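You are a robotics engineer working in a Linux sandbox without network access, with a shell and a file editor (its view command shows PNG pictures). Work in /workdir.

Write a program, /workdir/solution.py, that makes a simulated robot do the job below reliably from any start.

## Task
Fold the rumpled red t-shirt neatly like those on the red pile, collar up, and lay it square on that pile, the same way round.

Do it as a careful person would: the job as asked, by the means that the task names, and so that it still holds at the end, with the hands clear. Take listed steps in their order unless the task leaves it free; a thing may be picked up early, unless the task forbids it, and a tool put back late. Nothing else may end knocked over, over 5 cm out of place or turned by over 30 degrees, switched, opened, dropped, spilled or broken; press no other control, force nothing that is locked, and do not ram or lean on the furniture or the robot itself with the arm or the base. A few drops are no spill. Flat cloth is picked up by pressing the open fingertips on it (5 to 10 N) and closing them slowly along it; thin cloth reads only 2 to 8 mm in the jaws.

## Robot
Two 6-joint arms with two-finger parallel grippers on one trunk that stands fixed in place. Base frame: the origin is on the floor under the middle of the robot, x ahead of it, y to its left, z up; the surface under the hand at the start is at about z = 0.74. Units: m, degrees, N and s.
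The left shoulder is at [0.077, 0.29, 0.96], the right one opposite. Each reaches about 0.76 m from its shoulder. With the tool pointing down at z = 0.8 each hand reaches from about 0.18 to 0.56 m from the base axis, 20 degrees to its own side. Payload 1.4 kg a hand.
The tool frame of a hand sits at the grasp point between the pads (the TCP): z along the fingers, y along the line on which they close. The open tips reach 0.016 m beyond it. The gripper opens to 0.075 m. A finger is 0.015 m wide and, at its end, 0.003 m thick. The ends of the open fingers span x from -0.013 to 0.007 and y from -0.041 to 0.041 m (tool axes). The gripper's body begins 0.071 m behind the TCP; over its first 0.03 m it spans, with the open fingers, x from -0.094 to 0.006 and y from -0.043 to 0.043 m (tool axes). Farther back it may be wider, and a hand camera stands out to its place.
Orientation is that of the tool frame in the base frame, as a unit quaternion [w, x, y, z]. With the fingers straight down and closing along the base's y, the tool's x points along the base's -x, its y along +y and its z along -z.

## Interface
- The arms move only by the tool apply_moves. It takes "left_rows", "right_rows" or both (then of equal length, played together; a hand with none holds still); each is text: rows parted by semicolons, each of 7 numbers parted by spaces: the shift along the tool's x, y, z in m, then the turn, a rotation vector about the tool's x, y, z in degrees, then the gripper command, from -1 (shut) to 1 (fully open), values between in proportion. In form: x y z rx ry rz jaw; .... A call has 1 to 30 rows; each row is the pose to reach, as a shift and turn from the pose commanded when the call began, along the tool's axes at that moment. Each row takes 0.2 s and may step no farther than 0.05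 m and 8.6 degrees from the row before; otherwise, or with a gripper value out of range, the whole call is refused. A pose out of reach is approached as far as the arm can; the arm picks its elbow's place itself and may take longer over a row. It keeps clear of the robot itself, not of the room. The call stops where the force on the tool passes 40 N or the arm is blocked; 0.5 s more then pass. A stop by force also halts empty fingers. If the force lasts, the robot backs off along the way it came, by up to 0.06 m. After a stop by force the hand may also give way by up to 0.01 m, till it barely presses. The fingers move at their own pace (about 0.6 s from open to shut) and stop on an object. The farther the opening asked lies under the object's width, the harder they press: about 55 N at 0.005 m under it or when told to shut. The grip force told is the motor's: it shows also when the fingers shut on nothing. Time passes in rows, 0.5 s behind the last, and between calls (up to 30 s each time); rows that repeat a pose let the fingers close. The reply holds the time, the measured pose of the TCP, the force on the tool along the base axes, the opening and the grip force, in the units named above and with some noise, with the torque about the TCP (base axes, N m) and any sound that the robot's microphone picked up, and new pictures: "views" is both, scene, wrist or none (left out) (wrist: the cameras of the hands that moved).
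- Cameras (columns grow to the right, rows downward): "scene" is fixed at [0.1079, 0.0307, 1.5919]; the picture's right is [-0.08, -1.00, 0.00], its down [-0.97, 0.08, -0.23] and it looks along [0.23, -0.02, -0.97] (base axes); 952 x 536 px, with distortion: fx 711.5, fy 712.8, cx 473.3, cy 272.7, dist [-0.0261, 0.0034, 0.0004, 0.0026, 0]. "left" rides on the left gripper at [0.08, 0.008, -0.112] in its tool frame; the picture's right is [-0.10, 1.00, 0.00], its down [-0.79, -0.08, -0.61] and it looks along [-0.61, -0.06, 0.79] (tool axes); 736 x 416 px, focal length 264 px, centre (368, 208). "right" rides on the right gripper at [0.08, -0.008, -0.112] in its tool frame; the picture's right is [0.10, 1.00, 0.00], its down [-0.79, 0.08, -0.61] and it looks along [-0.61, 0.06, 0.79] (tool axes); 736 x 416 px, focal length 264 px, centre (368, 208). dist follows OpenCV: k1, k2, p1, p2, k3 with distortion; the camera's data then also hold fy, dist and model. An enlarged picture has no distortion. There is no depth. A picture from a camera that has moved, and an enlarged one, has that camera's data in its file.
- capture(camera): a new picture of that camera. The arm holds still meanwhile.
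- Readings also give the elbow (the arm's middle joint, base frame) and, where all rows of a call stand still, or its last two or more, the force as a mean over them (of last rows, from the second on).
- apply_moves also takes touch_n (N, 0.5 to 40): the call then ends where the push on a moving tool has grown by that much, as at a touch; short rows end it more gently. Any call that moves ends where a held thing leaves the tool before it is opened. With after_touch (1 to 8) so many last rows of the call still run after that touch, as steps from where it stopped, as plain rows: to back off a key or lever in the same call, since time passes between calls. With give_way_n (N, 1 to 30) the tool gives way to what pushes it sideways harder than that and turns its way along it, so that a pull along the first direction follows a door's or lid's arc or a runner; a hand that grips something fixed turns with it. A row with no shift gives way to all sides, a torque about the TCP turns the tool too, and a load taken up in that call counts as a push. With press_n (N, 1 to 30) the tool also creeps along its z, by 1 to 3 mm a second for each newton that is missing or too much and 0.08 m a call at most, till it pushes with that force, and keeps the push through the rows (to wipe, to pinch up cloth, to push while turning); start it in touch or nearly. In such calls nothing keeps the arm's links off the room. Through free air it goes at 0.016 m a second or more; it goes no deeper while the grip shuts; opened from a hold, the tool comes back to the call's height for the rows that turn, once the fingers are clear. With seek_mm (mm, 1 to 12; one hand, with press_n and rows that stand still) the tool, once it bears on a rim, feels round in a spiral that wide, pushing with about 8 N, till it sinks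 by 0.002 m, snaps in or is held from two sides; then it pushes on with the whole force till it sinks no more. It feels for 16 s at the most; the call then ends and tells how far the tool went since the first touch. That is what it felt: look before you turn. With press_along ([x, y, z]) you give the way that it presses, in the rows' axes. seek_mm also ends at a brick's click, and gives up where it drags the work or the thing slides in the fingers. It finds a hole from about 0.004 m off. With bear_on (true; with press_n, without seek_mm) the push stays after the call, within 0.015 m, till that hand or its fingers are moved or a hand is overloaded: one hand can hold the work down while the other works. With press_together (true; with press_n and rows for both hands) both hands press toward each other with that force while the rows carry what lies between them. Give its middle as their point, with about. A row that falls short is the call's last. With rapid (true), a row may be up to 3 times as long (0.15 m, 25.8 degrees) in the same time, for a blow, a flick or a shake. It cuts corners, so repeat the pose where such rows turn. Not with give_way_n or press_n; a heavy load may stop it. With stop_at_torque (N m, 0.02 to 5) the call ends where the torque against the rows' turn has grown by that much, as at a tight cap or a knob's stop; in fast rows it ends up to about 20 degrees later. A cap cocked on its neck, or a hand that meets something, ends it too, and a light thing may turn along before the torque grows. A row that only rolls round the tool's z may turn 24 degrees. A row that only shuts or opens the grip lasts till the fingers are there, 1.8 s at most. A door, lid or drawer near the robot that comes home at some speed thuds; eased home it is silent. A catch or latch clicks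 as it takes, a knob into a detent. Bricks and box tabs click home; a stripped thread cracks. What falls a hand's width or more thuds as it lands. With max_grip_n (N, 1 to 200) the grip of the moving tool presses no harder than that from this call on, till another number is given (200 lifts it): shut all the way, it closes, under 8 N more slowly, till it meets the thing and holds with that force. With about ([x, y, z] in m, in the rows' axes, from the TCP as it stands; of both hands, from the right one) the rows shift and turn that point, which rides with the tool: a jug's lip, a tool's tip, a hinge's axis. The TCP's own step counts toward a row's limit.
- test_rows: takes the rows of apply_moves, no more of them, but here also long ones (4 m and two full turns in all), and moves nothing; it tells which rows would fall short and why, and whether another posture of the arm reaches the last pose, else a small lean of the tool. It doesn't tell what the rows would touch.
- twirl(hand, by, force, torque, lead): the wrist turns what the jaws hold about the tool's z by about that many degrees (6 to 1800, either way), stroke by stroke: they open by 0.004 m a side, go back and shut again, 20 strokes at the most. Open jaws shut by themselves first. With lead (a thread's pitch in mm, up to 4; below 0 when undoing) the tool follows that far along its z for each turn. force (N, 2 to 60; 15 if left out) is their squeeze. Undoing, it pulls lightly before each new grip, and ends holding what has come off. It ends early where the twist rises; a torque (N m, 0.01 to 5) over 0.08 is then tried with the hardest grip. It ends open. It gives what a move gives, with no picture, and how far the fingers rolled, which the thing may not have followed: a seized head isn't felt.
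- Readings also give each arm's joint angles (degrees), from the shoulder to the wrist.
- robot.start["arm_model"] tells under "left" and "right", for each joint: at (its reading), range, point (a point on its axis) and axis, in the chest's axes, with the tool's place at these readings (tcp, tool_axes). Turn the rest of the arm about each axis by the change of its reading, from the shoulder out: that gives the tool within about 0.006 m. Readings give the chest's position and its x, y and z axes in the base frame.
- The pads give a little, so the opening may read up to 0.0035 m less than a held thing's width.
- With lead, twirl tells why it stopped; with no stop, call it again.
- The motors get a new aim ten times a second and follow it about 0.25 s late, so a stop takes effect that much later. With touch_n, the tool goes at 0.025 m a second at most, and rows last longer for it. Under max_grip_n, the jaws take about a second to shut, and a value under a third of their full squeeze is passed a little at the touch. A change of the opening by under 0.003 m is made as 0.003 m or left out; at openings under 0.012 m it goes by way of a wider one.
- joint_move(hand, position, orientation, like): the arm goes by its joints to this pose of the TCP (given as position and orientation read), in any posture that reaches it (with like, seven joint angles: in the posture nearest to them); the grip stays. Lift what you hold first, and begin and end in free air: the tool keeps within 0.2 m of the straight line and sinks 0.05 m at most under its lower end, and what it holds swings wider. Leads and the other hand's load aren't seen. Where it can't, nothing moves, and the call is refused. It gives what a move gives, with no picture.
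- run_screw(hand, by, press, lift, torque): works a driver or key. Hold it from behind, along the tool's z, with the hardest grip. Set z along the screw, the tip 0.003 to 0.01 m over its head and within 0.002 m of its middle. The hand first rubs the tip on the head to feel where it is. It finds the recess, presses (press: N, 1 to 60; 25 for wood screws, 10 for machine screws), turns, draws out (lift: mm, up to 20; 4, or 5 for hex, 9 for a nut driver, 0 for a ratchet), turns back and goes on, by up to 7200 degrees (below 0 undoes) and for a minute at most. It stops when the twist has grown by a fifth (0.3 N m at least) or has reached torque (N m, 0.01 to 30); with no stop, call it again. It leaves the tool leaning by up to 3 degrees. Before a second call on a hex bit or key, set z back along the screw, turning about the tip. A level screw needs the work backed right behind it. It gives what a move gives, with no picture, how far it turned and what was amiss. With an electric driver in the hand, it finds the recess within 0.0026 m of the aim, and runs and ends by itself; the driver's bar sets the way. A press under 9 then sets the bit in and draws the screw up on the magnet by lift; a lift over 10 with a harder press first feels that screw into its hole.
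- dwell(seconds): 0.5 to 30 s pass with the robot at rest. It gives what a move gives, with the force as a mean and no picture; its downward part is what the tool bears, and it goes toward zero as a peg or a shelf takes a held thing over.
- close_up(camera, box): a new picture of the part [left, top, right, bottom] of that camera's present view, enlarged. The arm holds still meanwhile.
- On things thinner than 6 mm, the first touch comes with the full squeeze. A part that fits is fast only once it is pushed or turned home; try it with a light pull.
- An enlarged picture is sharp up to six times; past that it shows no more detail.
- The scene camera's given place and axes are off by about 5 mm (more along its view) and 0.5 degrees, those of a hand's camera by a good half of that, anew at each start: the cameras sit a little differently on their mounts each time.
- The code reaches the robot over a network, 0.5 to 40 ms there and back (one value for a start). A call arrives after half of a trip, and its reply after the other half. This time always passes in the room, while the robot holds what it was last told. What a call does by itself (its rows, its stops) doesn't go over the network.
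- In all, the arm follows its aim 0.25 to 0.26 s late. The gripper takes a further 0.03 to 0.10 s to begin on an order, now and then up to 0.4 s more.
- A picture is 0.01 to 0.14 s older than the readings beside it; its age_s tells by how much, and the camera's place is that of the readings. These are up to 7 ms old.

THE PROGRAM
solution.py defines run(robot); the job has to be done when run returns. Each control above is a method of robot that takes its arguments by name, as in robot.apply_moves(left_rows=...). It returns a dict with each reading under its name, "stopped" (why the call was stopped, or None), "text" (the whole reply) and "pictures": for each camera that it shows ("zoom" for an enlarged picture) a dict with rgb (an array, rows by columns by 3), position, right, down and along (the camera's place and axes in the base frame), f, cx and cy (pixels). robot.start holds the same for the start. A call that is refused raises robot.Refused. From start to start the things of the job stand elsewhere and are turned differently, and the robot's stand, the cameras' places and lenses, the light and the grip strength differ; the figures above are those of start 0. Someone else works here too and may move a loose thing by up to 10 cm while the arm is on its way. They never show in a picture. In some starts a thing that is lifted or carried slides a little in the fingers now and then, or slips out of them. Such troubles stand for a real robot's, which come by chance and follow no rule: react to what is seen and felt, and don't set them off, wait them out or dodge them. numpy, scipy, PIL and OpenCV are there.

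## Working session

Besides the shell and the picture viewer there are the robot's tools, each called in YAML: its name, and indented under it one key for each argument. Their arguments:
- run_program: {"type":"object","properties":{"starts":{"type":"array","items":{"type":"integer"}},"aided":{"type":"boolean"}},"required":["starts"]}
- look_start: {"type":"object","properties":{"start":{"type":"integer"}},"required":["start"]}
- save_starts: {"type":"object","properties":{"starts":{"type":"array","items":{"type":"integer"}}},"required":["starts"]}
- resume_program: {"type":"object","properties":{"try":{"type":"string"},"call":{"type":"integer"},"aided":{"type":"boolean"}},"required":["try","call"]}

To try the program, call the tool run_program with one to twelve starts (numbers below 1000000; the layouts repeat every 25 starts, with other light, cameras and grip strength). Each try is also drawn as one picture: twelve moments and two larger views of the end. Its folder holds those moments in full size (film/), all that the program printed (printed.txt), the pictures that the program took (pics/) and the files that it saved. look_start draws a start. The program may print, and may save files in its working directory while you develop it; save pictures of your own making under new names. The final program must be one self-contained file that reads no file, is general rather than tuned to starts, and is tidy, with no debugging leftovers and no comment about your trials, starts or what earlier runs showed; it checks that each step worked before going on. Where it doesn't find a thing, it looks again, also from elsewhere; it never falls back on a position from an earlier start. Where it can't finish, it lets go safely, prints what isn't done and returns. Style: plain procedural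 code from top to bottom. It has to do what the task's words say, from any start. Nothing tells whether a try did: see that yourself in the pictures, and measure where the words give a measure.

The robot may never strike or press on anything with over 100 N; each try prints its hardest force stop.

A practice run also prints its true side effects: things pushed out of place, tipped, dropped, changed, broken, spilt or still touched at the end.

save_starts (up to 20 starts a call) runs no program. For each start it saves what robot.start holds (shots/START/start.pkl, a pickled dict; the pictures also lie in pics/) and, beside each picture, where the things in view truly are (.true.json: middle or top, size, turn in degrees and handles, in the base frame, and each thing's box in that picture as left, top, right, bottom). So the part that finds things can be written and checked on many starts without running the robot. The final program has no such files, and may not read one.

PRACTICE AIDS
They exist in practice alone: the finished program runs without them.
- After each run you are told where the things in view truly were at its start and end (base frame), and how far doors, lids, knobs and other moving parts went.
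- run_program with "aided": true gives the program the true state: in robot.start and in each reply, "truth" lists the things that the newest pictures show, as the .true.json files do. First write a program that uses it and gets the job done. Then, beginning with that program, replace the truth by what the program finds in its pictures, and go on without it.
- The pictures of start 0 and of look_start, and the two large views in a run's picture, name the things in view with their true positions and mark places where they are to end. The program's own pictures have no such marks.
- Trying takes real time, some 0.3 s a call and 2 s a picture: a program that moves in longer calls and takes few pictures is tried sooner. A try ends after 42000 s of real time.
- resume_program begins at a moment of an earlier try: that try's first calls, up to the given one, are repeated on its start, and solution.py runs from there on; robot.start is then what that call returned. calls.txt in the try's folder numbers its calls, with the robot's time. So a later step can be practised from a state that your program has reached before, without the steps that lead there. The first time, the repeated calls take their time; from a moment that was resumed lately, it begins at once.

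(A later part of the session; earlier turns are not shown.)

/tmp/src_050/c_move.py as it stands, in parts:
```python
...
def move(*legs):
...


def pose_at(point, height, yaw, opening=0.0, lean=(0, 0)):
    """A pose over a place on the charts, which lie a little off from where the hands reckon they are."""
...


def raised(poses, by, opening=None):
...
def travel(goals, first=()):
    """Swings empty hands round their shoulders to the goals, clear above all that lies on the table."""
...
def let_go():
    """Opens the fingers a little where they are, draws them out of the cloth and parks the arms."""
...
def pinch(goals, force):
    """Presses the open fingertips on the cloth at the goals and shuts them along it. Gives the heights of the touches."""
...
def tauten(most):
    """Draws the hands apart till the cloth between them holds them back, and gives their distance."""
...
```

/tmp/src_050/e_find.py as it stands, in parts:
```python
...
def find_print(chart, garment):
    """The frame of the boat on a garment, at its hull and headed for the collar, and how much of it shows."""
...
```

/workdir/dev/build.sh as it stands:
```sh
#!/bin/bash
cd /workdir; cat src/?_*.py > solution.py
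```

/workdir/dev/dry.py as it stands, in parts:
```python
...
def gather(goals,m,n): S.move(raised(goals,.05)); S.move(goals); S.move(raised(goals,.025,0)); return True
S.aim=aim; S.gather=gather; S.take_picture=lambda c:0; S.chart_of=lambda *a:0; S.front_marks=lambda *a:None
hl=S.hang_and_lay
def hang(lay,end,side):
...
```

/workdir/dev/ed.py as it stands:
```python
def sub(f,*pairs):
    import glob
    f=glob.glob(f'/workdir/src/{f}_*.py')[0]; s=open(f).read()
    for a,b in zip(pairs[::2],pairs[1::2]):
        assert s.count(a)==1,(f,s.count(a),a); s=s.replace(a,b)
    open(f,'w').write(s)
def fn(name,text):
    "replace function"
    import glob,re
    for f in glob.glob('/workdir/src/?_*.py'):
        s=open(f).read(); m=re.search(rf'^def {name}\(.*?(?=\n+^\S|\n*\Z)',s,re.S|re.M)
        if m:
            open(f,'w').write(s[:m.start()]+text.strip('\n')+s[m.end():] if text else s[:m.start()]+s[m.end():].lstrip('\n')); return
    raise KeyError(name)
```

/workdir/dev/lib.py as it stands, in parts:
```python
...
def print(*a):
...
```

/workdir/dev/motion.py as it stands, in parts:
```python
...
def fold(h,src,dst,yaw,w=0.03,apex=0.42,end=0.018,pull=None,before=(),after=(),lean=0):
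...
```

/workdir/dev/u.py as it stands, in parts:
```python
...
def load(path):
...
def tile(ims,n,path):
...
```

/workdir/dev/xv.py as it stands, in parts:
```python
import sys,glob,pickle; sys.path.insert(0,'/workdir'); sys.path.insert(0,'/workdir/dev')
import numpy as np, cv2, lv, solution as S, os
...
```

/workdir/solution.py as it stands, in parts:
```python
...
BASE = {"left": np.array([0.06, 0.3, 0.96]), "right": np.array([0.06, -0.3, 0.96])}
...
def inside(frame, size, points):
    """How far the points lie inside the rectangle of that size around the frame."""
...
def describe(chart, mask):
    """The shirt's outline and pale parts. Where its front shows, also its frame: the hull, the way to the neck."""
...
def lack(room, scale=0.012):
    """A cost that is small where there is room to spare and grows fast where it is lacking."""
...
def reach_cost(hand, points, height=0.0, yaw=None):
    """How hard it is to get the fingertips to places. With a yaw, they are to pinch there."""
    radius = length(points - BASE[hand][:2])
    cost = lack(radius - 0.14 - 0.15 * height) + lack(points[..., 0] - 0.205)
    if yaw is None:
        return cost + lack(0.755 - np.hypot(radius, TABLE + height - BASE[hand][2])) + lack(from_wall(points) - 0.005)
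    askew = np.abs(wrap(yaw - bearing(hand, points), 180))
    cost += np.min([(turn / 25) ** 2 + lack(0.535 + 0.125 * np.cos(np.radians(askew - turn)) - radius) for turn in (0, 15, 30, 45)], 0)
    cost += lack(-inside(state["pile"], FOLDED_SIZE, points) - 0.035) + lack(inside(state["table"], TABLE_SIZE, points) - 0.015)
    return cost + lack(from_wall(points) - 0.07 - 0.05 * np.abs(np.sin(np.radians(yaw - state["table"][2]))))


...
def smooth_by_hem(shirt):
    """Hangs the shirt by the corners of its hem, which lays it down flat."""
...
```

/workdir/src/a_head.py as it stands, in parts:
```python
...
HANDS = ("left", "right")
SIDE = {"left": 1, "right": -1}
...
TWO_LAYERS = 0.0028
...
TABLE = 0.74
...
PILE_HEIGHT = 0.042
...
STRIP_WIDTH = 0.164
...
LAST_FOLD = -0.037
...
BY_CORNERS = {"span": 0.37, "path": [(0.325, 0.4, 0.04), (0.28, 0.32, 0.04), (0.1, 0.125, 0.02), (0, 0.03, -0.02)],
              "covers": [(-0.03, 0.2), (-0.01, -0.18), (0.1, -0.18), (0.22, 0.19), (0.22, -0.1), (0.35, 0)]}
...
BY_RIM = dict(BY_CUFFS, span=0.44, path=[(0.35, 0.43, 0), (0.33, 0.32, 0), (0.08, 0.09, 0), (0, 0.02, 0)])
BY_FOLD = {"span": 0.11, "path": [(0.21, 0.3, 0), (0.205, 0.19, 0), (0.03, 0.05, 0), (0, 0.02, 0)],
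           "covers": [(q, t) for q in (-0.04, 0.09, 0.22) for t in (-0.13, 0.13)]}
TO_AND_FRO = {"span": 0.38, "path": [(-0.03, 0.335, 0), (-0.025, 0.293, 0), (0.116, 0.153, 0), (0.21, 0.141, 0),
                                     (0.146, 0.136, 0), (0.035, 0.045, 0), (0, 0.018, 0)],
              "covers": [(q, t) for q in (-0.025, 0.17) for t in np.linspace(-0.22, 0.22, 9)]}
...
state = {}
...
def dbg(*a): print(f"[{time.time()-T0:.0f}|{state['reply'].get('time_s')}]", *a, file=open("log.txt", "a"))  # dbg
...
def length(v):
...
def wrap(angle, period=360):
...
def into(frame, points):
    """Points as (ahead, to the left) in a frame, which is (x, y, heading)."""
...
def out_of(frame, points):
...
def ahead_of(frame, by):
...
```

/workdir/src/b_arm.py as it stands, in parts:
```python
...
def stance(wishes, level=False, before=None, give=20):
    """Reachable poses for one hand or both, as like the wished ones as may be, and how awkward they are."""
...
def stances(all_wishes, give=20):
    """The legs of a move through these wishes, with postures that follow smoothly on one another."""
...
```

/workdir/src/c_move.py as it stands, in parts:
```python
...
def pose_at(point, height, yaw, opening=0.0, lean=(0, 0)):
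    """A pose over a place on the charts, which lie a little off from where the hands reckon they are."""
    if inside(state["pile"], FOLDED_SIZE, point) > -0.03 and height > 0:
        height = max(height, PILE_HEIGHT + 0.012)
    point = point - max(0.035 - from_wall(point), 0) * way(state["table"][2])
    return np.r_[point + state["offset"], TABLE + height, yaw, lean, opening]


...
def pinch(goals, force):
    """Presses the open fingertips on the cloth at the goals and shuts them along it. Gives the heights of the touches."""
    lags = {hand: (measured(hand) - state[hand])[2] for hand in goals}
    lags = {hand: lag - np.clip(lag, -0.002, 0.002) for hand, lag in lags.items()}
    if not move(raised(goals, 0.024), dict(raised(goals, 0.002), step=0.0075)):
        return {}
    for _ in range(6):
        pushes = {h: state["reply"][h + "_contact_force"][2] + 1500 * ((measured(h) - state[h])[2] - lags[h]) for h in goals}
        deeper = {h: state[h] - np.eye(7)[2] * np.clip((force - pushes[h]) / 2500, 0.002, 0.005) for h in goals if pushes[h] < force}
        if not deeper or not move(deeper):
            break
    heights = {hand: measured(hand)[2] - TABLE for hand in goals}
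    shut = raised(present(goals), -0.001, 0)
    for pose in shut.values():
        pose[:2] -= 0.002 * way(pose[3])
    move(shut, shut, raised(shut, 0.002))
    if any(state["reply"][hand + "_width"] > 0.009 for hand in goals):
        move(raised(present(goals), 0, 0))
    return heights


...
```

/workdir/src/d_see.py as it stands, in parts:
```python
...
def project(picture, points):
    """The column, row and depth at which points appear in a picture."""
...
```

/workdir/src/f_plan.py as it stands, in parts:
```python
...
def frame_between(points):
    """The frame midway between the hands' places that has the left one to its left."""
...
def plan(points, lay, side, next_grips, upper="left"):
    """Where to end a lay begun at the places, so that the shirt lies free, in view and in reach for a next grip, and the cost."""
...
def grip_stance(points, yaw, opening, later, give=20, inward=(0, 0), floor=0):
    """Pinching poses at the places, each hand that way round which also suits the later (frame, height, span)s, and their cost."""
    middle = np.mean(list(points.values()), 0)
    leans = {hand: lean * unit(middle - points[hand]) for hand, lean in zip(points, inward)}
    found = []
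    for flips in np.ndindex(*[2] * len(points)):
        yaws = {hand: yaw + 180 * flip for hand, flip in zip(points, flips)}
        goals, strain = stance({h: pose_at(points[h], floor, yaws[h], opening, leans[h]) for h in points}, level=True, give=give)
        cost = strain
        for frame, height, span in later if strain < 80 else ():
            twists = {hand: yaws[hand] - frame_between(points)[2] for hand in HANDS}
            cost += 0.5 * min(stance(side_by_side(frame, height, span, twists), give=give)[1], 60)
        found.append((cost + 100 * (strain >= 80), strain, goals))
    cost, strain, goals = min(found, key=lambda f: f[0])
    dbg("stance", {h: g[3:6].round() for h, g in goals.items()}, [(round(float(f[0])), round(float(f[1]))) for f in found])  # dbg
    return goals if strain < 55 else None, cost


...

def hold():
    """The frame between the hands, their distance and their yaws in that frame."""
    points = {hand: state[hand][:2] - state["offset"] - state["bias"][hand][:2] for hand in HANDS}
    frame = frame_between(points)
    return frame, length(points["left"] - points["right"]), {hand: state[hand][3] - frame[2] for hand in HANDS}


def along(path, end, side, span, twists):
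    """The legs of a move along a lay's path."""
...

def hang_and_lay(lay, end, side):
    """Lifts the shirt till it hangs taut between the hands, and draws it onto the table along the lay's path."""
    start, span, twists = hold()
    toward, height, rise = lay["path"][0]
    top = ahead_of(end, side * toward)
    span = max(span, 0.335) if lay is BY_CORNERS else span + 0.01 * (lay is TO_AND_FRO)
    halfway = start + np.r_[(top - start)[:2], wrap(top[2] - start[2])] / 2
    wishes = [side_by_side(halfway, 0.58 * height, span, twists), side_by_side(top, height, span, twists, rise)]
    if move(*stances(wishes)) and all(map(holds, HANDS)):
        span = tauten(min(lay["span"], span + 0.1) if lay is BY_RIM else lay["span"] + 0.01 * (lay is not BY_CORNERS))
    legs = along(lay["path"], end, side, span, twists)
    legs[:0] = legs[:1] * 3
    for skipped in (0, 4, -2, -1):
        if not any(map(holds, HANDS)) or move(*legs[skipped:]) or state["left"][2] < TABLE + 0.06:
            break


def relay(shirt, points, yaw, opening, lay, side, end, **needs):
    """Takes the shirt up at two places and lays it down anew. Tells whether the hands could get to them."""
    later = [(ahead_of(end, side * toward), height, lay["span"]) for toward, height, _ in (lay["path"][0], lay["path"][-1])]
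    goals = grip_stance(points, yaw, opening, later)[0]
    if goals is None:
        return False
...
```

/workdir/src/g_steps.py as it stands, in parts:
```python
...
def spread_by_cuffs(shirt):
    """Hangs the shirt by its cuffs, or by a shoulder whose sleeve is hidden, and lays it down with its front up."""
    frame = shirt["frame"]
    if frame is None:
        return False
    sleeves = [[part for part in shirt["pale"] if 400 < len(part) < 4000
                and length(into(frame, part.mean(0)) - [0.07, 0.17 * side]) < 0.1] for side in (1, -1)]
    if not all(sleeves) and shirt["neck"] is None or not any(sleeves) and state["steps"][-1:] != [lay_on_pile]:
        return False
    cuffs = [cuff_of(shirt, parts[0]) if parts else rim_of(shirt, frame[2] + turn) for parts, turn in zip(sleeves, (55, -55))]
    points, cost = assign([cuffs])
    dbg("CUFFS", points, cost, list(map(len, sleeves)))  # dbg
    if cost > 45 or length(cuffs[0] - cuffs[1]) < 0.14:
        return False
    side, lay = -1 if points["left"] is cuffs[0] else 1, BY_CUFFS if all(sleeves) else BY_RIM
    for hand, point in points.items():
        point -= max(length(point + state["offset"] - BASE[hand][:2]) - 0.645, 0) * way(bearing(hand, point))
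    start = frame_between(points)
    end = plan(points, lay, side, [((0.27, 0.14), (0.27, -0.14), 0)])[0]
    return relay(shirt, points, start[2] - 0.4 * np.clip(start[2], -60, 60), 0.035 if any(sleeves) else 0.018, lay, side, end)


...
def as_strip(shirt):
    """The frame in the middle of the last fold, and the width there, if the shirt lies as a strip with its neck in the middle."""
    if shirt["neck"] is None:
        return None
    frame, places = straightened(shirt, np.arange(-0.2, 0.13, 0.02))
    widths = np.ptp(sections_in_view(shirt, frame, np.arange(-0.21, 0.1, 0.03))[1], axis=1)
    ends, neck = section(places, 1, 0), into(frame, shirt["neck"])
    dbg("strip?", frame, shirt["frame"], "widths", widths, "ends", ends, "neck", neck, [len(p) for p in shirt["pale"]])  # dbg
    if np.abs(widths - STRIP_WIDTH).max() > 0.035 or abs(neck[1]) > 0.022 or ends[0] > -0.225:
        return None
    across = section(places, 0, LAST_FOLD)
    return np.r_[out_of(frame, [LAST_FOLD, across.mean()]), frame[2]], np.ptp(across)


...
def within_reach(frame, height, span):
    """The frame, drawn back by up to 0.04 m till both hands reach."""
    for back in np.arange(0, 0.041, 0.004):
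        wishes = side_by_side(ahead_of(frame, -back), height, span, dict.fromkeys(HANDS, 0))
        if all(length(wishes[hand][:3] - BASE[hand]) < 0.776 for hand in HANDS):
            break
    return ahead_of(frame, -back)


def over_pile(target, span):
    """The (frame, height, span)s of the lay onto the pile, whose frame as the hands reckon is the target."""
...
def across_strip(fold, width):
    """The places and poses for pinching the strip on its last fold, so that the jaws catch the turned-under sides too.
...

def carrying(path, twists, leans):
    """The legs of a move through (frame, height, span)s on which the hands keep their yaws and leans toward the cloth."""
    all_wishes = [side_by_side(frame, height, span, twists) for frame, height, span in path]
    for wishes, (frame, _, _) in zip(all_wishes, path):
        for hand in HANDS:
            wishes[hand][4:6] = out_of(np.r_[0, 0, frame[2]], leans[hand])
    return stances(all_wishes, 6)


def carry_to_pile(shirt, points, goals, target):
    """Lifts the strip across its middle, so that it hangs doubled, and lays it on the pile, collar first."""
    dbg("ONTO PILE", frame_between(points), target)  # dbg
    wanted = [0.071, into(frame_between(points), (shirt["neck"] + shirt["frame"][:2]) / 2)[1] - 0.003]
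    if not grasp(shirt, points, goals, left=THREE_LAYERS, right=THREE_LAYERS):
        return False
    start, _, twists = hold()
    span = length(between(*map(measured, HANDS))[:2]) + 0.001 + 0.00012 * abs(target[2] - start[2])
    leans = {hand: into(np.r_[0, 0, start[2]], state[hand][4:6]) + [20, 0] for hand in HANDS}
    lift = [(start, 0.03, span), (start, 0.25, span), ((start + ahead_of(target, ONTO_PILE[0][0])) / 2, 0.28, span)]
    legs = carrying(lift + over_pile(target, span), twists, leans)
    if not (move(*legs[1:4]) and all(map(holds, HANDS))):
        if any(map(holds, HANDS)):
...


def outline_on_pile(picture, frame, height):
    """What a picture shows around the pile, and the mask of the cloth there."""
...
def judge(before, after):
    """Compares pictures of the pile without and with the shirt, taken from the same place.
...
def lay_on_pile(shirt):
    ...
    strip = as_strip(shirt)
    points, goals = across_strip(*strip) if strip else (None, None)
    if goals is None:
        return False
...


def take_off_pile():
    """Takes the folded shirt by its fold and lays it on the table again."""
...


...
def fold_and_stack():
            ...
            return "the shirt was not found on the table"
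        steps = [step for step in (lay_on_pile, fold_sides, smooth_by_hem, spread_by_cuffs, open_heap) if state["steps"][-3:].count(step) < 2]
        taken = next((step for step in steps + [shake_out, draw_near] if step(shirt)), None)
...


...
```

View /workdir/pics/a.png

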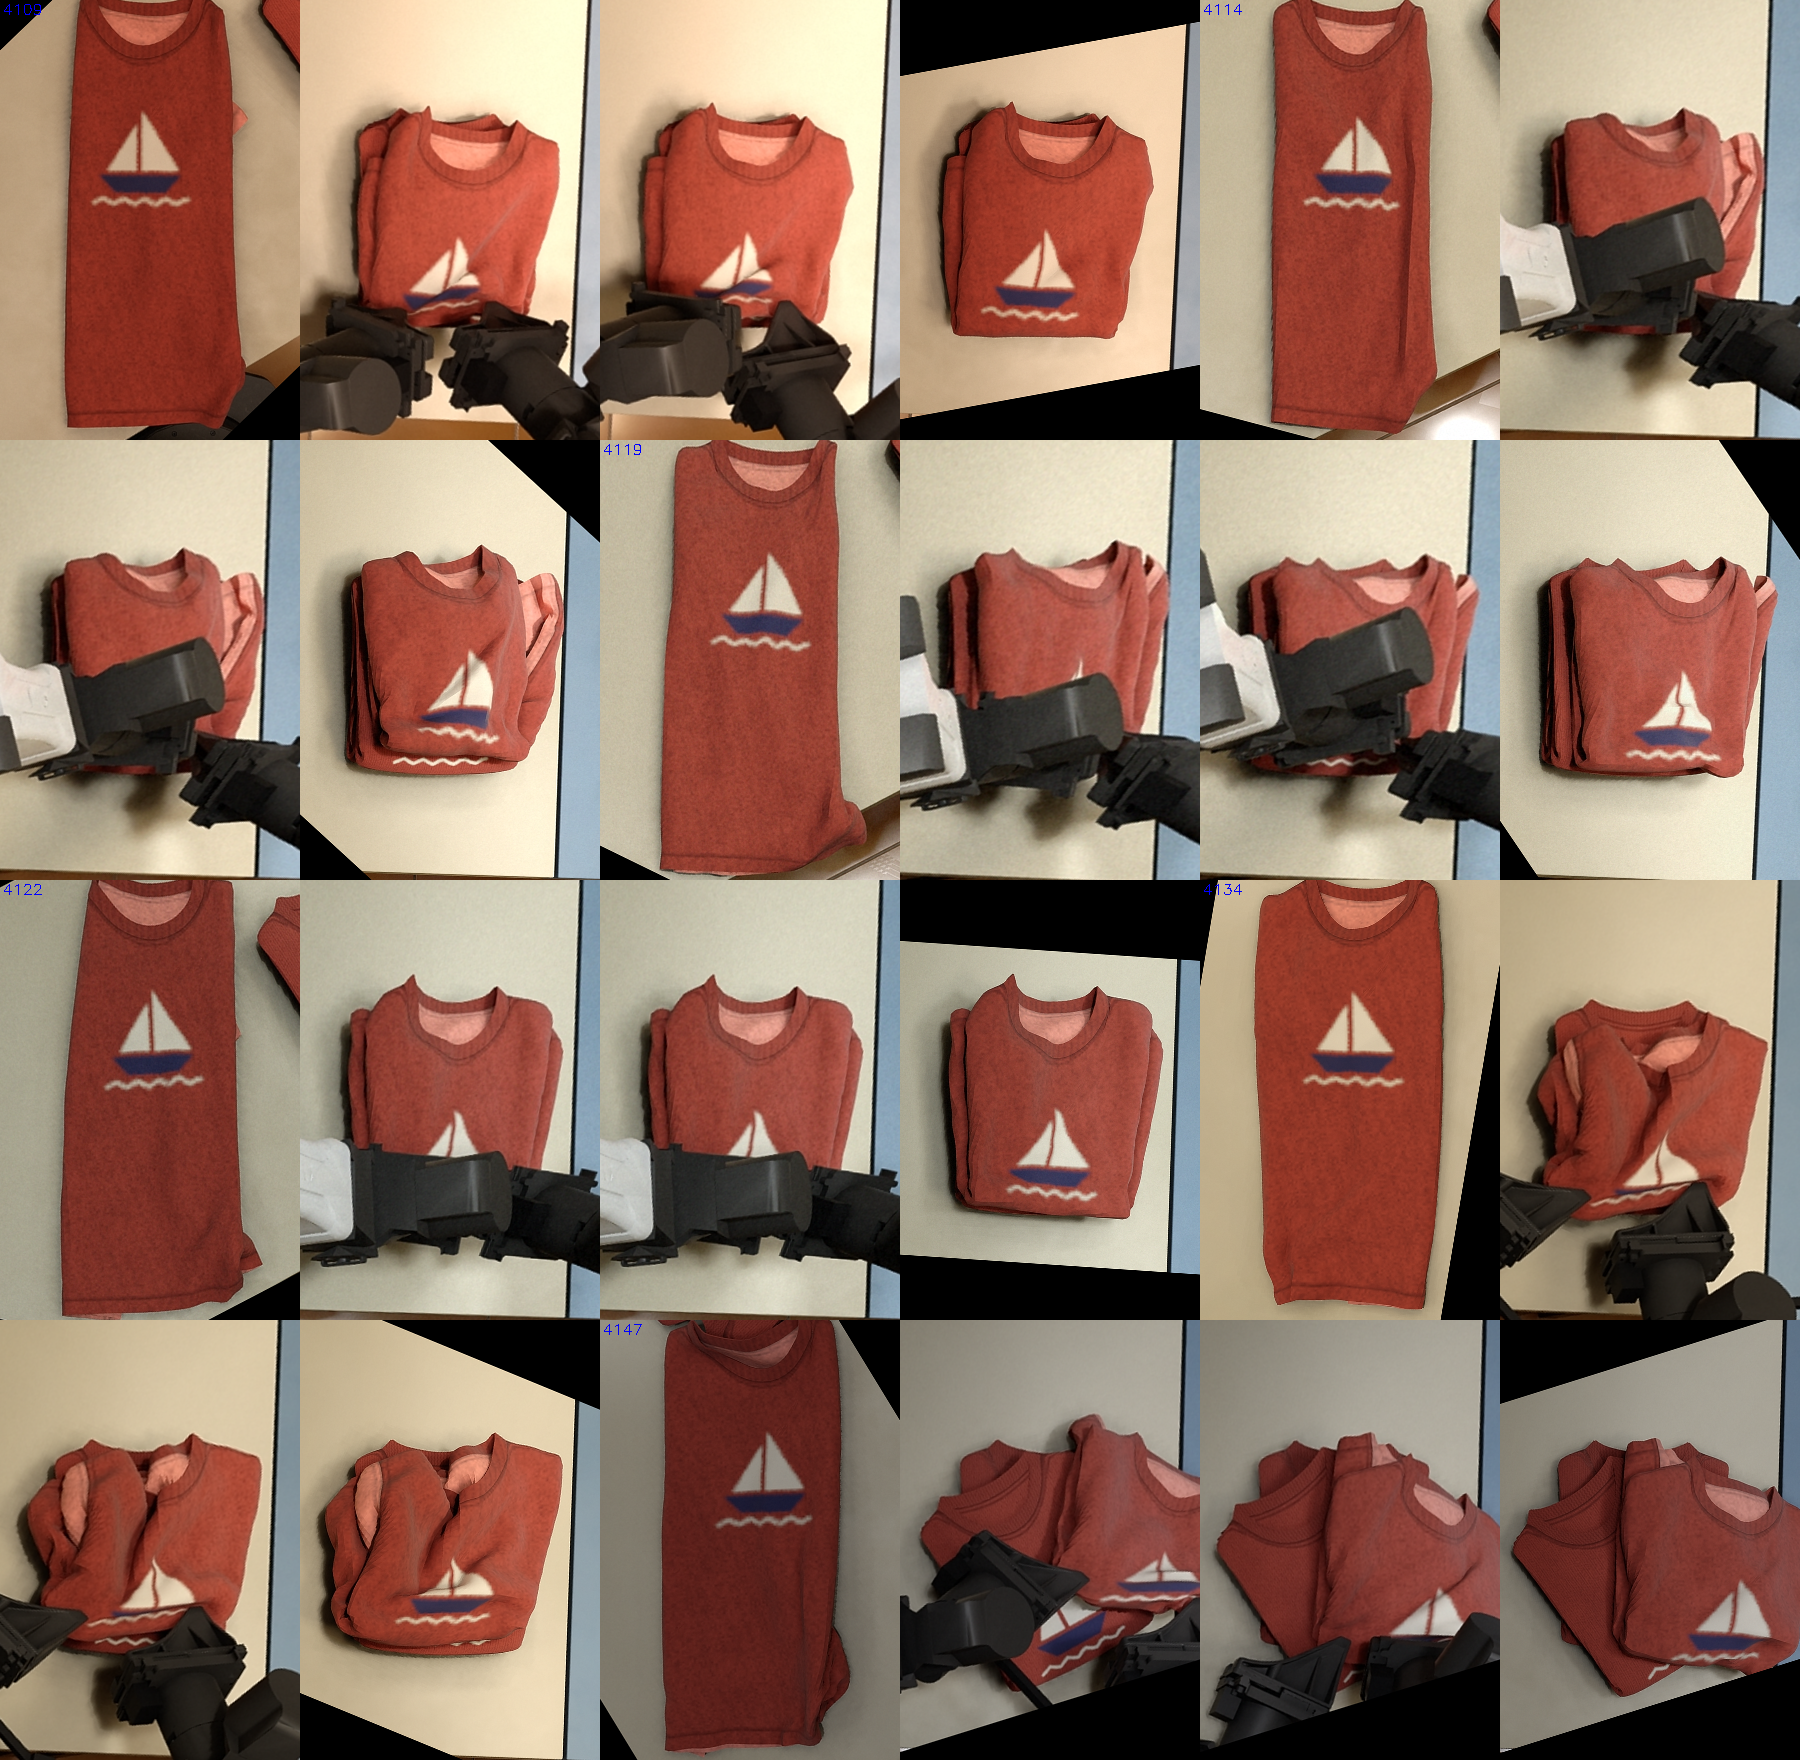

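```bash
cd /workdir && rm -rf /tmp/src_057 && cp -r src /tmp/src_057 && cat > /tmp/e1.py <<'E'
import sys; sys.path.insert(0,'/workdir/dev')
from ed import *
sub('c','''    if not move(raised(goals, 0.024), dict(raised(goals, 0.002), step=0.0075)):
        return {}
    for _ in range(6):''','''    close = {hand: goal + np.eye(7)[2] * (0.002 + 0.0003 * length(goal[4:6])) for hand, goal in goals.items()}
    if not move(raised(goals, 0.026), dict(close, step=0.0075)):
        return {}
    for _ in range(9):''',
'FOLDED_SIZE, point) > -0.03 and height > 0','FOLDED_SIZE, point) > -0.02 and height > 0')
sub('f','''            twists = {hand: yaws[hand] - frame_between(points)[2] for hand in HANDS}
            cost += 0.5 * min(stance(side_by_side(frame, height, span, twists), give=give)[1], 60)''',
'''            tilts = {hand: (yaws[hand] - frame_between(points)[2], 0, 0) for hand in HANDS}
            cost += 0.5 * min(stance(side_by_side(frame, height, span, tilts), give=give)[1], 60)''')
fn('side_by_side','''
def side_by_side(frame, height, span, tilts, rise=0.0):
    """Wished poses for hands that hold cloth on either side of a frame, the left one higher by the rise.

    A hand's tilt is its yaw and leans in the frame. Each makes up for its own bias, as seen and felt at its last pinch.
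    """
    wishes = {}
    for hand, side in SIDE.items():
        yaw, lean = frame[2] + tilts[hand][0], out_of(frame * [0, 0, 1], tilts[hand][1:])
        wishes[hand] = pose_at(out_of(frame, [0, side * span / 2]), height + side * rise / 2, yaw, 0, lean)
        wishes[hand][:3] += state["bias"][hand]
    return wishes
''')
fn('hold','''
def hold():
    """The frame between the hands, their distance and their tilts in that frame."""
    points = {hand: state[hand][:2] - state["offset"] - state["bias"][hand][:2] for hand in HANDS}
    frame = frame_between(points)
    tilts = {hand: np.r_[state[hand][3] - frame[2], into(frame * [0, 0, 1], state[hand][4:6])] for hand in HANDS}
    return frame, length(points["left"] - points["right"]), tilts
''')
fn('along','')
fn('hang_and_lay','''
def hang_and_lay(lay, end, side):
    """Lifts the shirt till it hangs taut between the hands, and draws it onto the table along the lay's path.

    Hands that hold a fold line come down with the leans of their pinches, so that its ends are not bent.
    """
    start, span, tilts = hold()
    upright = {hand: tilt * [1, 0, 0] for hand, tilt in tilts.items()}
    toward, height, rise = lay["path"][0]
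    top = ahead_of(end, side * toward)
    span = max(span, 0.335) if lay is BY_CORNERS else span + 0.01 * (lay is TO_AND_FRO)
    halfway = start + np.r_[(top - start)[:2], wrap(top[2] - start[2])] / 2
    tilts = tilts if lay is TO_AND_FRO else upright
    wishes = [side_by_side(halfway, 0.58 * height, span, tilts), side_by_side(top, height, span, tilts, rise)]
    if move(*stances(wishes)) and all(map(holds, HANDS)):
        span = tauten(min(lay["span"], span + 0.1) if lay is BY_RIM else lay["span"] + 0.01 * (lay is not BY_CORNERS))
    legs = stances(side_by_side(ahead_of(end, side * toward), height, span, tilts, rise) for toward, height, rise in lay["path"])
    legs[:0] = legs[:1] * 3
    for skipped in (0, 4, -2, -1):
        if not any(map(holds, HANDS)) or move(*legs[skipped:]) or state["left"][2] < TABLE + 0.06:
            break
''')
sub('f','''    upright = {hand: tilt * [1, 0, 0] for hand, tilt in tilts.items()}
''','''    if lay is not TO_AND_FRO:
        tilts = {hand: tilt * [1, 0, 0] for hand, tilt in tilts.items()}
''','''    tilts = tilts if lay is TO_AND_FRO else upright
''','')
fn('carrying','''
def carrying(path, tilts):
    """The legs of a move through (frame, height, span)s on which the hands keep their tilts toward the cloth."""
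    return stances((side_by_side(*stage, tilts) for stage in path), 6)
''')
sub('g','start, _, twists = hold()','start, _, tilts = hold()',
'''    leans = {hand: into(np.r_[0, 0, start[2]], state[hand][4:6]) + [20, 0] for hand in HANDS}
''','''    tilts = {hand: tilt + [0, 20, 0] for hand, tilt in tilts.items()}
''','over_pile(target, span), twists, leans)\n    if','over_pile(target, span), tilts)\n    if','over_pile(target, span), twists, leans)\n    return','over_pile(target, span), tilts)\n    return',
'dict.fromkeys(HANDS, 0))','dict.fromkeys(HANDS, (0, 0, 0)))',
'''or not any(sleeves) and state["steps"][-1:] != [lay_on_pile]:''','''or not any(sleeves) and not was_folded():''',
'''    if np.abs(widths - STRIP_WIDTH).max() > 0.035 or abs(neck[1]) > 0.022 or ends[0] > -0.225:
        return None
''','''    if np.abs(widths - STRIP_WIDTH).max() > 0.035 or abs(neck[1]) > 0.022 or ends[0] > -0.225:
        return None
''',
'''    points, goals = across_strip(*strip) if strip else (None, None)
''','''    points, goals = across_strip(*strip) if strip and abs(wrap(strip[0][2] - state["pile"][2])) < 75 else (None, None)
''',
'(lay_on_pile, fold_sides, smooth_by_hem, spread_by_cuffs, open_heap) if','(lay_on_pile, fold_sides, smooth_by_hem, spread_by_cuffs, double_back, open_heap)\n                 if')
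fn('take_off_pile','''
# ---------------------------------------------------------------- starting over

def was_folded():
    return any(step in (fold_sides, lay_on_pile, double_back) for step in state["steps"][-1:])


def lay_by_fold(fold, floor):
    """Takes the shirt across its last fold and lays it doubled on the table, where both hands reach its shoulders."""
    points = {hand: out_of(fold, [0, SIDE[hand] * 0.055]) for hand in HANDS}
    end = plan(points, BY_FOLD, 1, [((0.2, 0.06), (0.2, -0.06), 90)])[0]
    goals = grip_stance(points, fold[2] + 90, 0.05, [(end, 0.02, 0.11)], inward=(30, 10), floor=floor)[0]
    if goals is None:
        return False
    taken = travel(stance(raised(goals, 0.06))[0]) and gather(goals, out_of(fold, [0.2, 0]), dict.fromkeys(HANDS, TWO_LAYERS))
    if taken:
        hang_and_lay(BY_FOLD, end, 1)
    let_go()
    return taken


def double_back(shirt):
    """Brings the shoulders of a strip that has gone wrong within reach."""
    if shirt["frame"] is None or not was_folded() or abs(shirt["frame"][2]) > 100:
        return False
    dbg("DOUBLE BACK", shirt["frame"])  # dbg
    return lay_by_fold(ahead_of(shirt["frame"], LAST_FOLD), 0)


def take_off_pile():
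    """Lays the folded shirt on the table again."""
    dbg("TAKE OFF", state["fold"])  # dbg
    state["covered"] = not lay_by_fold(ahead_of(state["fold"] - np.r_[state["offset"], 0], 0.028), PILE_HEIGHT)
    return not state["covered"]
''')
E
python3 /tmp/e1.py && dev/build.sh && cat dev/dry.py && cat /tmp/pk.sh && cat dev/pick.py
```

```text
"dry.py run/k..: kinematics only: the step for that look, and after a side fold the carry"
import os,sys,pickle,glob,numpy as np; sys.path.insert(0,'/workdir'); import solution as S
from solution import *
V='-v' in sys.argv
S.dbg=lambda *a: print('  ',*a) if a[0] in ('plan','insets','HEM','CUFFS') or V and a[0]=='stance' else 0
S.keep=lambda *a,**k:0
def play(paths,rapid=False):
    c={h[0]:round(float(clearance(h,p).min()),3) for h,p in paths.items()}; L,R=(arm_shape(h,paths.get(h,state[h]))[1] for h in HANDS); g=(length(L[:,:,None]-R[:,None])-RADII-RADII[:,None]).min()
    if V or min(c.values())<0.003 or g<0.005: print('    ',c,'gap',round(g,3),*[f"{h[0]} {p[-1][:3]} {p[-1][3:6].round()}" for h,p in paths.items()])
    if g<0.005:
        L,R=(arm_shape(h,paths.get(h,state[h]))[1] for h in HANDS); D=length(L[:,:,None]-R[:,None])-RADII-RADII[:,None]; i=np.unravel_index(D.argmin(),D.shape)
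        print('       row',i[0],'of',len(D),'balls',int(i[1]),int(i[2]),*[f"{h[0]} {p[i[0]][:3]} {p[i[0]][3:6].round()}" for h,p in paths.items()],L[min(i[0],len(L)-1),i[1]],R[min(i[0],len(R)-1),i[2]])
    for h,p in paths.items(): state[h]=p[-1]
    return True
S.play=play; S.measured=lambda h: state[h]; S.holds=lambda h: state[h][6]==0; S.tauten=lambda most: most-0.015
def aim(chart,points,goals):
    hovers={h:pose_at(points[h],.06,g[3],g[6]) for h,g in goals.items()}
    a=points['left']-points['right']
    for h in HANDS: hovers[h][:2]+=SIDE[h]*max(.11-length(a)/2,0)*unit(a)
    return S.travel(stance(hovers)[0])
def gather(goals,m,n): S.move(raised(goals,.05)); S.move(goals); S.move(raised(goals,.025,0)); return True
S.aim=aim; S.gather=gather; S.take_picture=lambda c:0; S.chart_of=lambda *a:0; S.front_marks=lambda *a:None
hl=S.hang_and_lay
def hang(lay,end,side):
    hl(lay,end,side); state['lay']=lay,end,side
S.hang_and_lay=hang
for pat in [a for a in sys.argv[1:] if a!='-v']:
  for f in sorted(glob.glob('/workdir/runs/'+pat+'_look.pkl')):
    k=pickle.load(open(f,'rb')); state.clear(); state.update(k['state']); state.update(steps=[smooth_by_hem],last=0); print(f[14:])
    state['bias']={h:np.zeros(3) for h in HANDS}
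    chart,mask=k['chart'],k['mask']
    if 'TURN' in os.environ:
        dx,dy,da=eval(os.environ['TURN']); c=np.array([.255,.32]); src=into(np.r_[c+[dx,dy],da],GRID)+c; chart,mask=value_at(chart,src),value_at(mask,src)
    shirt=describe(chart,mask)
    if fold_sides(shirt):
        lay,end,side=state['lay']; c=out_of(end,[side*.0725,0]); h=min((end[2]+90,end[2]-90),key=lambda a:abs(wrap(a-state['pile'][2])))
        fold=np.r_[c,h]; print('   fold',fold,'overhang',-inside(state['table'],TABLE_SIZE,out_of(fold,[-.208,-.083])).round(3))
        points,goals=across_strip(fold,.166)
        if goals: print('   ',{h:g[3:6].round() for h,g in goals.items()}); carry_to_pile(dict(shirt,neck=c,frame=fold),points,goals,np.r_[berth()[:2]+state['offset'],state['pile'][2]]); let_go()
    else: smooth_by_hem(shirt)
#!/bin/bash
cd /workdir; for r in "$@"; do (python3 dev/pick.py -v "$r" 2>&1 | grep -E "plan|SIDES|start|Error|\|" | sed -E 's/([0-9]\.[0-9]{3})[0-9e-]+/\1/g; s/(strip|flat|line)\?.*//; s/stance.*//' | dev/f 150 > /tmp/pk_$(echo $r | tr -dc 0-9).txt) & done; wait
for r in "$@"; do cat /tmp/pk_$(echo $r | tr -dc 0-9).txt; done
import glob,pickle,sys,numpy as np,os,time
sys.path.insert(0,'/workdir'); import solution as S
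verbose='-v' in sys.argv
S.dbg=(lambda *a: print('     ',*a)) if verbose else (lambda *a: None)
S.keep=lambda *a,**k: None
class Stop(Exception): pass
def stop(*a,**k): raise Stop
S.grasp=stop; S.park=lambda *a: None; S.zoom=stop
names={'HEM':S.smooth_by_hem}
for pat in [a for a in sys.argv[1:] if a!='-v']:
  last=None
  for f in sorted(glob.glob('/workdir/runs/'+pat+'_look.pkl')):
    k=pickle.load(open(f,'rb'))
    if os.path.dirname(f)!=last: steps=[]; last=os.path.dirname(f); print(); print(last.split('/')[-1],end=': ')
    if k['mask'] is None or k['state']['right'][6]==0 and 'k03' in f: continue
    old=S.state.get('shaken'); S.state.clear(); S.state['shaken']=old; S.state.update(k['state']); S.state['steps']=steps
    S.state.setdefault('bias',{h:np.zeros(3) for h in S.HANDS})
    shirt=S.describe(k['chart'],k['mask']); t=time.time()
    taken=None
    for step in (S.lay_on_pile,S.fold_sides,S.smooth_by_hem,S.spread_by_cuffs,S.open_heap,S.shake_out,S.draw_near):
        try:
            if step(shirt): taken=step; break
        except Stop: taken=step; break
    steps.append(taken)
    print(os.path.basename(f)[1:3],taken and taken.__name__[:6],f'{time.time()-t:.0f}s',end=' | ',flush=True)
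```

```bash
cd /workdir && sed -i 's/S.spread_by_cuffs,S.open_heap/S.spread_by_cuffs,S.double_back,S.open_heap/; s/S.grasp=stop;/S.grasp=stop; S.travel=stop;/' dev/pick.py && for r in 057_start4109 057_start4119 057_start4147 050_start3020; do (python3 dev/dry.py -v "$r/k11" | dev/f 200 | awk '/fold/{exit} 1' > /tmp/d_$r.txt) & done; wait; cat /tmp/d_057_start4109.txt /tmp/d_057_start4119.txt /tmp/d_057_start4147.txt /tmp/d_050_start3020.txt
```

```text
057_start4109/k11_look.pkl
 plan [.397 .21 -95.563] -> [.45 .16 -75] side -1 cost 27.1
 stance {'left': ([-6 20 -2]) 'right': ([-36 -20 15])} [(5 3) (8 4) (66 61) (76 69)]
 {'l': .024 'r': .022} gap .008 l [.589 .177 .8] [-5 20 -10] r [.212 .22 .8] [-34 . 20]
 {'l': .028 'r': .026} gap .015 l [.589 .177 .79] [-6 20 -2] r [.212 .213 .79] [-36 -20 15]
 {'l': .031 'r': .028} gap .026 l [.589 .177 .74] [-6 20 -2] r [.212 .213 .74] [-36 -20 15]
 {'l': .031 'r': .028} gap .026 l [.589 .177 .765] [-6 20 -2] r [.212 .213 .765] [-36 -20 15]
 {'l': .03 'r': .029} gap .03 l [.648 .167 1.075] [20 60 10] r [.273 .066 1.075] [-14 . 30]
 {'l': .015 'r': .016} gap .04 l [.634 .194 .758] [17 30 .] r [.272 .097 .758] [-15 -20 10]
 {'l': .024 'r': .006} gap .051 l [.2 .56 .96] [17 . .] r [.14 -.58 .96] [-15 . .]
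057_start4119/k11_look.pkl
 plan [.41 .219 -98.608] -> [.45 .16 -75] side -1 cost 28.5
 stance {'left': ([-10 25 -4]) 'right': ([125 -23 33])} [(24 22) (10 7) (208 108) (194 94)]
 {'l': .049 'r': .006} gap .014 l [.599 .198 .8] [-8 30 -10] r [.222 .27 .8] [129 -20 40]
 {'l': .045 'r': .027} gap .017 l [.599 .198 .79] [-10 25 -4] r [.219 .256 .79] [125 -23 33]
 {'l': .039 'r': .016} gap .029 l [.599 .198 .74] [-10 25 -4] r [.219 .256 .74] [125 -23 33]
 {'l': .049 'r': .02} gap .029 l [.599 .198 .765] [-10 25 -4] r [.219 .256 .765] [125 -23 33]
 {'l': .037 'r': .029} gap .02 l [.647 .191 1.075] [19 60 10] r [.266 .089 1.075] [158 -20 40]
 {'l': .016 'r': .023} gap .045 l [.63 .217 .758] [16 30 .] r [.268 .12 .758] [150 -30 20]
 {'l': .024 'r': .007} gap .084 l [.2 .56 .96] [16 . .] r [.14 -.58 .96] [-4 . .]
057_start4147/k11_look.pkl
 plan [.387 .239 -97.806] -> [.435 .16 -75] side -1 cost 14.6
 stance {'left': ([-9 15 -2]) 'right': ([-39 -27 22])} [(15 13) (26 22) (85 80) (205 105)]
 {'l': .004 'r': .012} gap .015 l [.58 .205 .8] [-7 20 -10] r [.204 .265 .8] [-35 . 30]
 {'l': .019 'r': .008} gap .007 l [.58 .205 .79] [-9 15 -2] r [.203 .256 .79] [-39 -27 22]
 {'l': .017 'r': .009} gap .027 l [.58 .205 .74] [-9 15 -2] r [.203 .256 .74] [-39 -27 22]
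 {'l': .023 'r': .009} gap .027 l [.58 .205 .765] [-9 15 -2] r [.203 .256 .765] [-39 -27 22]
 {'l': .015 'r': .02} gap .011 l [.636 .173 1.075] [26 50 -10] r [.258 .072 1.075] [-6 -20 40]
 {'l': .015 'r': .02} gap .037 l [.62 .2 .758] [16 20 -10] r [.258 .103 .758] [-15 -30 10]
 {'l': .006 'r': .005} gap .05 l [.2 .56 .96] [16 . .] r [.14 -.58 .96] [-15 . .]
050_start3020/k11_look.pkl
 plan [.449 .044 -81.429] -> [.45 .08 -75] side 1 cost .7
 plan [.449 .044 98.571] -> [.495 .06 75] side -1 cost 3.6
 plan [.469 -.108 99.038] -> [.465 -.1 75] side 1 cost 3.6
 stance {'left': ([-8 35 -5]) 'right': ([7 -10 -1])} [(3 2) (7 4) (56 51) (182 82)]
 {'l': .014 'r': .025} gap .048 l [.633 .067 .8] [-3 30 -20] r [.255 .015 .8] [7 . .]
 {'l': .02 'r': .061} gap .034 l [.632 .072 .79] [-8 35 -5] r [.255 .015 .79] [7 -10 -1]
 {'l': .022 'r': .026} gap .035 l [.632 .072 .74] [-8 35 -5] r [.255 .015 .74] [7 -10 -1]
 {'l': .022 'r': .045} gap .035 l [.632 .072 .765] [-8 35 -5] r [.255 .015 .765] [7 -10 -1]
 {'l': .026 'r': .028} gap .046 l [.626 .159 1.075] [10 50 -20] r [.248 .058 1.075] [12 . 30]
 {'l': .017 'r': .019} gap .048 l [.626 .128 .758] [-2 40 .] r [.264 .031 .758] [14 -10 .]
 {'l': .025 'r': .024} gap .031 l [.2 .56 .96] [-2 . .] r [.14 -.58 .96] [-4 . .]
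```

```bash
cd /workdir && cat > /tmp/hp.py <<'E'
import glob,pickle,sys,numpy as np
sys.path.insert(0,'/workdir')
src=open('/workdir/solution.py').read()
import types
for f in sys.argv[2:]:
  for w in eval(sys.argv[1]):
    S=types.ModuleType('S'); exec(src.replace('(turn / 25) ** 2 + lack(0.535',f'(turn / {w}) ** 2 + lack(0.535'),S.__dict__)
    S.dbg=lambda *a:0
    k=pickle.load(open(glob.glob(f'/workdir/runs/{f}_look.pkl')[0],'rb')); S.state.update(k['state'])
    def relay(shirt,points,yaw,op,lay,side,end,**k):
        g=S.out_of(end,[0,-0.085]); c=S.out_of(end,[0,-0.15]); sl=S.out_of(end,[0.3,-0.21])
        print(f,w,end,'grip',g,'r',S.length(g-S.BASE['right'][:2]).round(3),'corner in',S.inside(S.state['table'],S.TABLE_SIZE,c).round(3),'sleeve on pile',S.inside(S.state['pile'],S.FOLDED_SIZE,sl).round(3)); return True
    S.relay=relay; S.smooth_by_hem(S.describe(k['chart'],k['mask']))
E
for r in 4109 4119 4122 4147; do python3 /tmp/hp.py "(25,15,10)" 057_start$r/k08 > /tmp/h$r.txt & done; python3 /tmp/hp.py "(25,15,10)" 050_start3020/k08 046_start1213/k08 > /tmp/h0.txt; wait; cat /tmp/h4*.txt /tmp/h0.txt; grep -h SIDES runs/057*/log.txt | dev/f 100 | head -5
```

```text
057_start4109/k08 25 [ 0.225  0.32  -7.5  ] grip [0.214 0.236] r 0.557 corner in -0.009 sleeve on pile -0.049
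057_start4109/k08 15 [ 0.225  0.32  -7.5  ] grip [0.214 0.236] r 0.557 corner in -0.009 sleeve on pile -0.049
057_start4109/k08 10 [ 0.225  0.32  -7.5  ] grip [0.214 0.236] r 0.557 corner in -0.009 sleeve on pile -0.049
057_start4119/k08 25 [ 0.24  0.32 -7.5 ] grip [0.229 0.236] r 0.562 corner in -0.003 sleeve on pile -0.05
057_start4119/k08 15 [ 0.24  0.3  -7.5 ] grip [0.229 0.216] r 0.543 corner in -0.017 sleeve on pile -0.037
057_start4119/k08 10 [ 0.24  0.3  -7.5 ] grip [0.229 0.216] r 0.543 corner in -0.017 sleeve on pile -0.037
057_start4122/k08 25 [ 0.21  0.34 -7.5 ] grip [0.199 0.256] r 0.573 corner in 0.046 sleeve on pile -0.022
057_start4122/k08 15 [ 0.21  0.34 -7.5 ] grip [0.199 0.256] r 0.573 corner in 0.046 sleeve on pile -0.022
057_start4122/k08 10 [ 0.21  0.34 -7.5 ] grip [0.199 0.256] r 0.573 corner in 0.046 sleeve on pile -0.022
057_start4147/k08 25 [ 0.21  0.34 -7.5 ] grip [0.199 0.256] r 0.573 corner in 0.054 sleeve on pile -0.028
057_start4147/k08 15 [ 0.21  0.34 -7.5 ] grip [0.199 0.256] r 0.573 corner in 0.054 sleeve on pile -0.028
057_start4147/k08 10 [ 0.21  0.34 -7.5 ] grip [0.199 0.256] r 0.573 corner in 0.054 sleeve on pile -0.028
050_start3020/k08 25 [ 0.27 -0.06  7.5 ] grip [ 0.281 -0.144] r 0.27 corner in 0.067 sleeve on pile -0.071
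050_start3020/k08 15 [ 0.27 -0.06  7.5 ] grip [ 0.281 -0.144] r 0.27 corner in 0.067 sleeve on pile -0.071
050_start3020/k08 10 [ 0.27 -0.06  7.5 ] grip [ 0.281 -0.144] r 0.27 corner in 0.067 sleeve on pile -0.071
046_start1213/k08 25 [0.21 0.1  0.  ] grip [0.21  0.015] r 0.349 corner in 0.094 sleeve on pile -0.072
046_start1213/k08 15 [0.21 0.1  0.  ] grip [0.21  0.015] r 0.349 corner in 0.094 sleeve on pile -0.072
046_start1213/k08 10 [0.21 0.1  0.  ] grip [0.21  0.015] r 0.349 corner in 0.094 sleeve on pile -0.072
[927|98.6] SIDES [.436 .287 -6.105] {'left': ([.586 .191]) 'right': ([.209 .228])} 4.155910029763235
[1047|90.0] SIDES [.429 .291 -6.551] {'left': ([.574 .2]) 'right': ([.207 .235])} 4.284475772603955 
[965|98.6] SIDES [.451 .289 -9.564] {'left': ([.6  .19]) 'right': ([.221 .247])} 3.7691695811212336 
[1002|86.5] SIDES [.425 .304 -7.636] {'left': ([.574 .212]) 'right': ([.196 .265])} 8.41216970141628
[892|87.3] SIDES [.436 .265 -10.634] {'left': ([.584 .177]) 'right': ([.211 .23])} 3.929545813089060
```

```bash
cd /workdir && python3 - <<'E'
import sys; sys.path.insert(0,'/workdir/dev')
from ed import *
sub('f','(turn / 25) ** 2 + lack(0.535','(turn / 15) ** 2 + lack(0.535',
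'    if move(*stances(wishes)) and all(map(holds, HANDS)):','    if (move(*stances(wishes)) or move(*stances(wishes[1:]))) and all(map(holds, HANDS)):')
E
dev/build.sh; cat dev/lv.py | head -30; cat > dev/jz.py <<'E'
"""jz.py cols glob...: wrist before / wrist after / scene zoom, with the judge's numbers"""
import sys,glob,pickle; sys.path.insert(0,'/workdir'); sys.path.insert(0,'/workdir/dev')
import numpy as np, cv2, solution as S, u
def top(p,fr,z,n=300):
    g=np.stack(np.meshgrid((n/2-np.arange(n))*.001,(n/2-np.arange(n))*.001,indexing='ij'),-1)
    c,r,_=S.project(p,np.dstack([S.out_of(fr,g),np.full((n,n),S.TABLE+z)]))
    return cv2.remap(p['rgb'],c.astype(np.float32),r.astype(np.float32),cv2.INTER_CUBIC)[...,::-1].copy()
T=[]
for pat in sys.argv[2:]:
 for f in sorted(glob.glob(f'/workdir/runs/{pat}/k*_final.pkl')):
    d=pickle.load(open(f,'rb')); S.state.clear(); S.state.update(d['state']); name=f.split('start')[1][:8]
    S.dbg=lambda *a: print(name,*[np.round(x).astype(int) if isinstance(x,np.ndarray) else x for x in a][1:])
    m=S.judge(d['before'],d['after'])[0]
    b=S.find_print(*S.outline_on_pile(d['before'],S.state['pile'],.042))[0]; fr=S.state['pile'] if b is None else S.ahead_of(b,.08)
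    for p,z,F in ((d['before'],0.042,fr),(d['after'],0.055,fr),(d.get('zoom'),0.055,S.state['pile'])):
        im=top(p,F,z) if p else np.zeros((300,300,3),np.uint8); cv2.rectangle(im,(150-91,150-111),(150+91,150+111),(0,255,0),1); cv2.putText(im,f'{name} {m:.2f}',(2,12),0,0.45,(255,0,0),1); T.append(im)
u.tile(T,int(sys.argv[1]),'/workdir/pics/a.png')
E
python3 dev/jz.py 6 '050_*' '057_start41[012]*' | dev/f
```

```text
#!/usr/bin/env python3
"""lv.py glob: per run: strip, held lays on the pile (scene), final scene zoom, final wrist"""
import sys,glob,pickle; sys.path.insert(0,'/workdir'); sys.path.insert(0,'/workdir/dev')
import numpy as np, cv2, solution as S, u
def top(p,fr,z,n=300,res=.001):
    g=np.stack(np.meshgrid((n/2-np.arange(n))*res,(n/2-np.arange(n))*res,indexing='ij'),-1)
    c,r,_=S.project(p,np.dstack([S.out_of(fr,g),np.full((n,n),S.TABLE+z)]))
    im=cv2.remap(p['rgb'],c.astype(np.float32),r.astype(np.float32),cv2.INTER_CUBIC)[...,::-1].copy()
    return cv2.convertScaleAbs(im,alpha=170/max(np.median(im[80:150,110:190,2]),60))
def box(im,t): cv2.rectangle(im,(150-91,150-111),(150+91,150+111),(0,255,0),1); cv2.putText(im,t,(2,14),0,0.5,(255,0,0),1); return im
if __name__=='__main__':
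  T=[]; n=int(sys.argv[2])
  for d in sorted(glob.glob(f'/workdir/runs/{sys.argv[1]}')):
    row=[]; name=d.split('start')[1]
    for f in sorted(glob.glob(d+'/k*_laid.pkl')*(len(sys.argv)<4)+glob.glob(d+'/k*_final.pkl')):
        k=pickle.load(open(f,'rb')); S.state.clear(); S.state.update(k['state']); pile=S.state['pile']
        if 'scene' in k: row.append(box(top(k['scene'],pile,0.052),name+' held'))
        else:
            if k.get('zoom'): row.append(box(top(k['zoom'],pile,0.052),name+' end'))
            if 'after' in k: fr=S.find_pile(k['before']); row.append(box(top(k['after'],pile if fr is None else fr,0.052),name+' wrist'))
    T+=row+([row[0]*0]*(-len(row)%n) if row and len(sys.argv)<4 else [])
  u.tile(T,n,'/workdir/pics/a.png')
3009/k19 [233 191] low [-115 -84] high [118 107] out 4 neck [76 18] hull [-54 19] miss 19 [103 101]
3014/k22 [220 210] low [-118 -93] high [103 117] out 7 neck [60 -8] hull [-73 26] miss 28 [90 95]
3014/k43 [220 218] low [-117 -100] high [103 117] out 6 neck [64 -4] hull [-71 24] miss 36 [90 93]
3014/k73 [219 221] low [-121 -108] high [98 113] out 15 neck [60 -16] hull [-80 14] miss 39 [90 94]
3019/k18 [217 196] low [-112 -99] high [106 98] out 10 neck [76 5] hull [-63 18] miss 16 [92 93]
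3020/k18 [221 178] low [-115 -90] high [106 88] out 7 neck [81 -10] hull [-69 7] miss 12 [96 96]
3022/k59 [215 201] low [-120 -101] high [95 100] out 12 neck [66 -25] hull [-83 -2] miss 25 [108 107]
3711/k18 [212 189] low [-112 -87] high [100 101] out 8 neck [68 4] hull [-77 2] miss 11 [100 99]
3711/k35 [214 183] low [-113 -84] high [101 99] out 10 neck [66 4] hull [-79 5] miss 10 [100 99]
4109/k19 [228 198] low [-116 -95] high [111 103] out 9 neck [76 1] hull [-69 23] miss 21 [102 101]
4114/k18 [218 210] low [-115 -116] high [104 94] out 8 neck [88 20] hull [-56 7] miss 31 [90 96]
4119/k19 [205 202] low [-115 -115] high [90 87] out 9 neck [67 -22] hull [-75 -7] miss 24 [99 100]
4122/k18 [200 209] low [-113 -106] high [86 103] out 5 neck [43 0] hull [-77 4] miss 27 [93 107]
```

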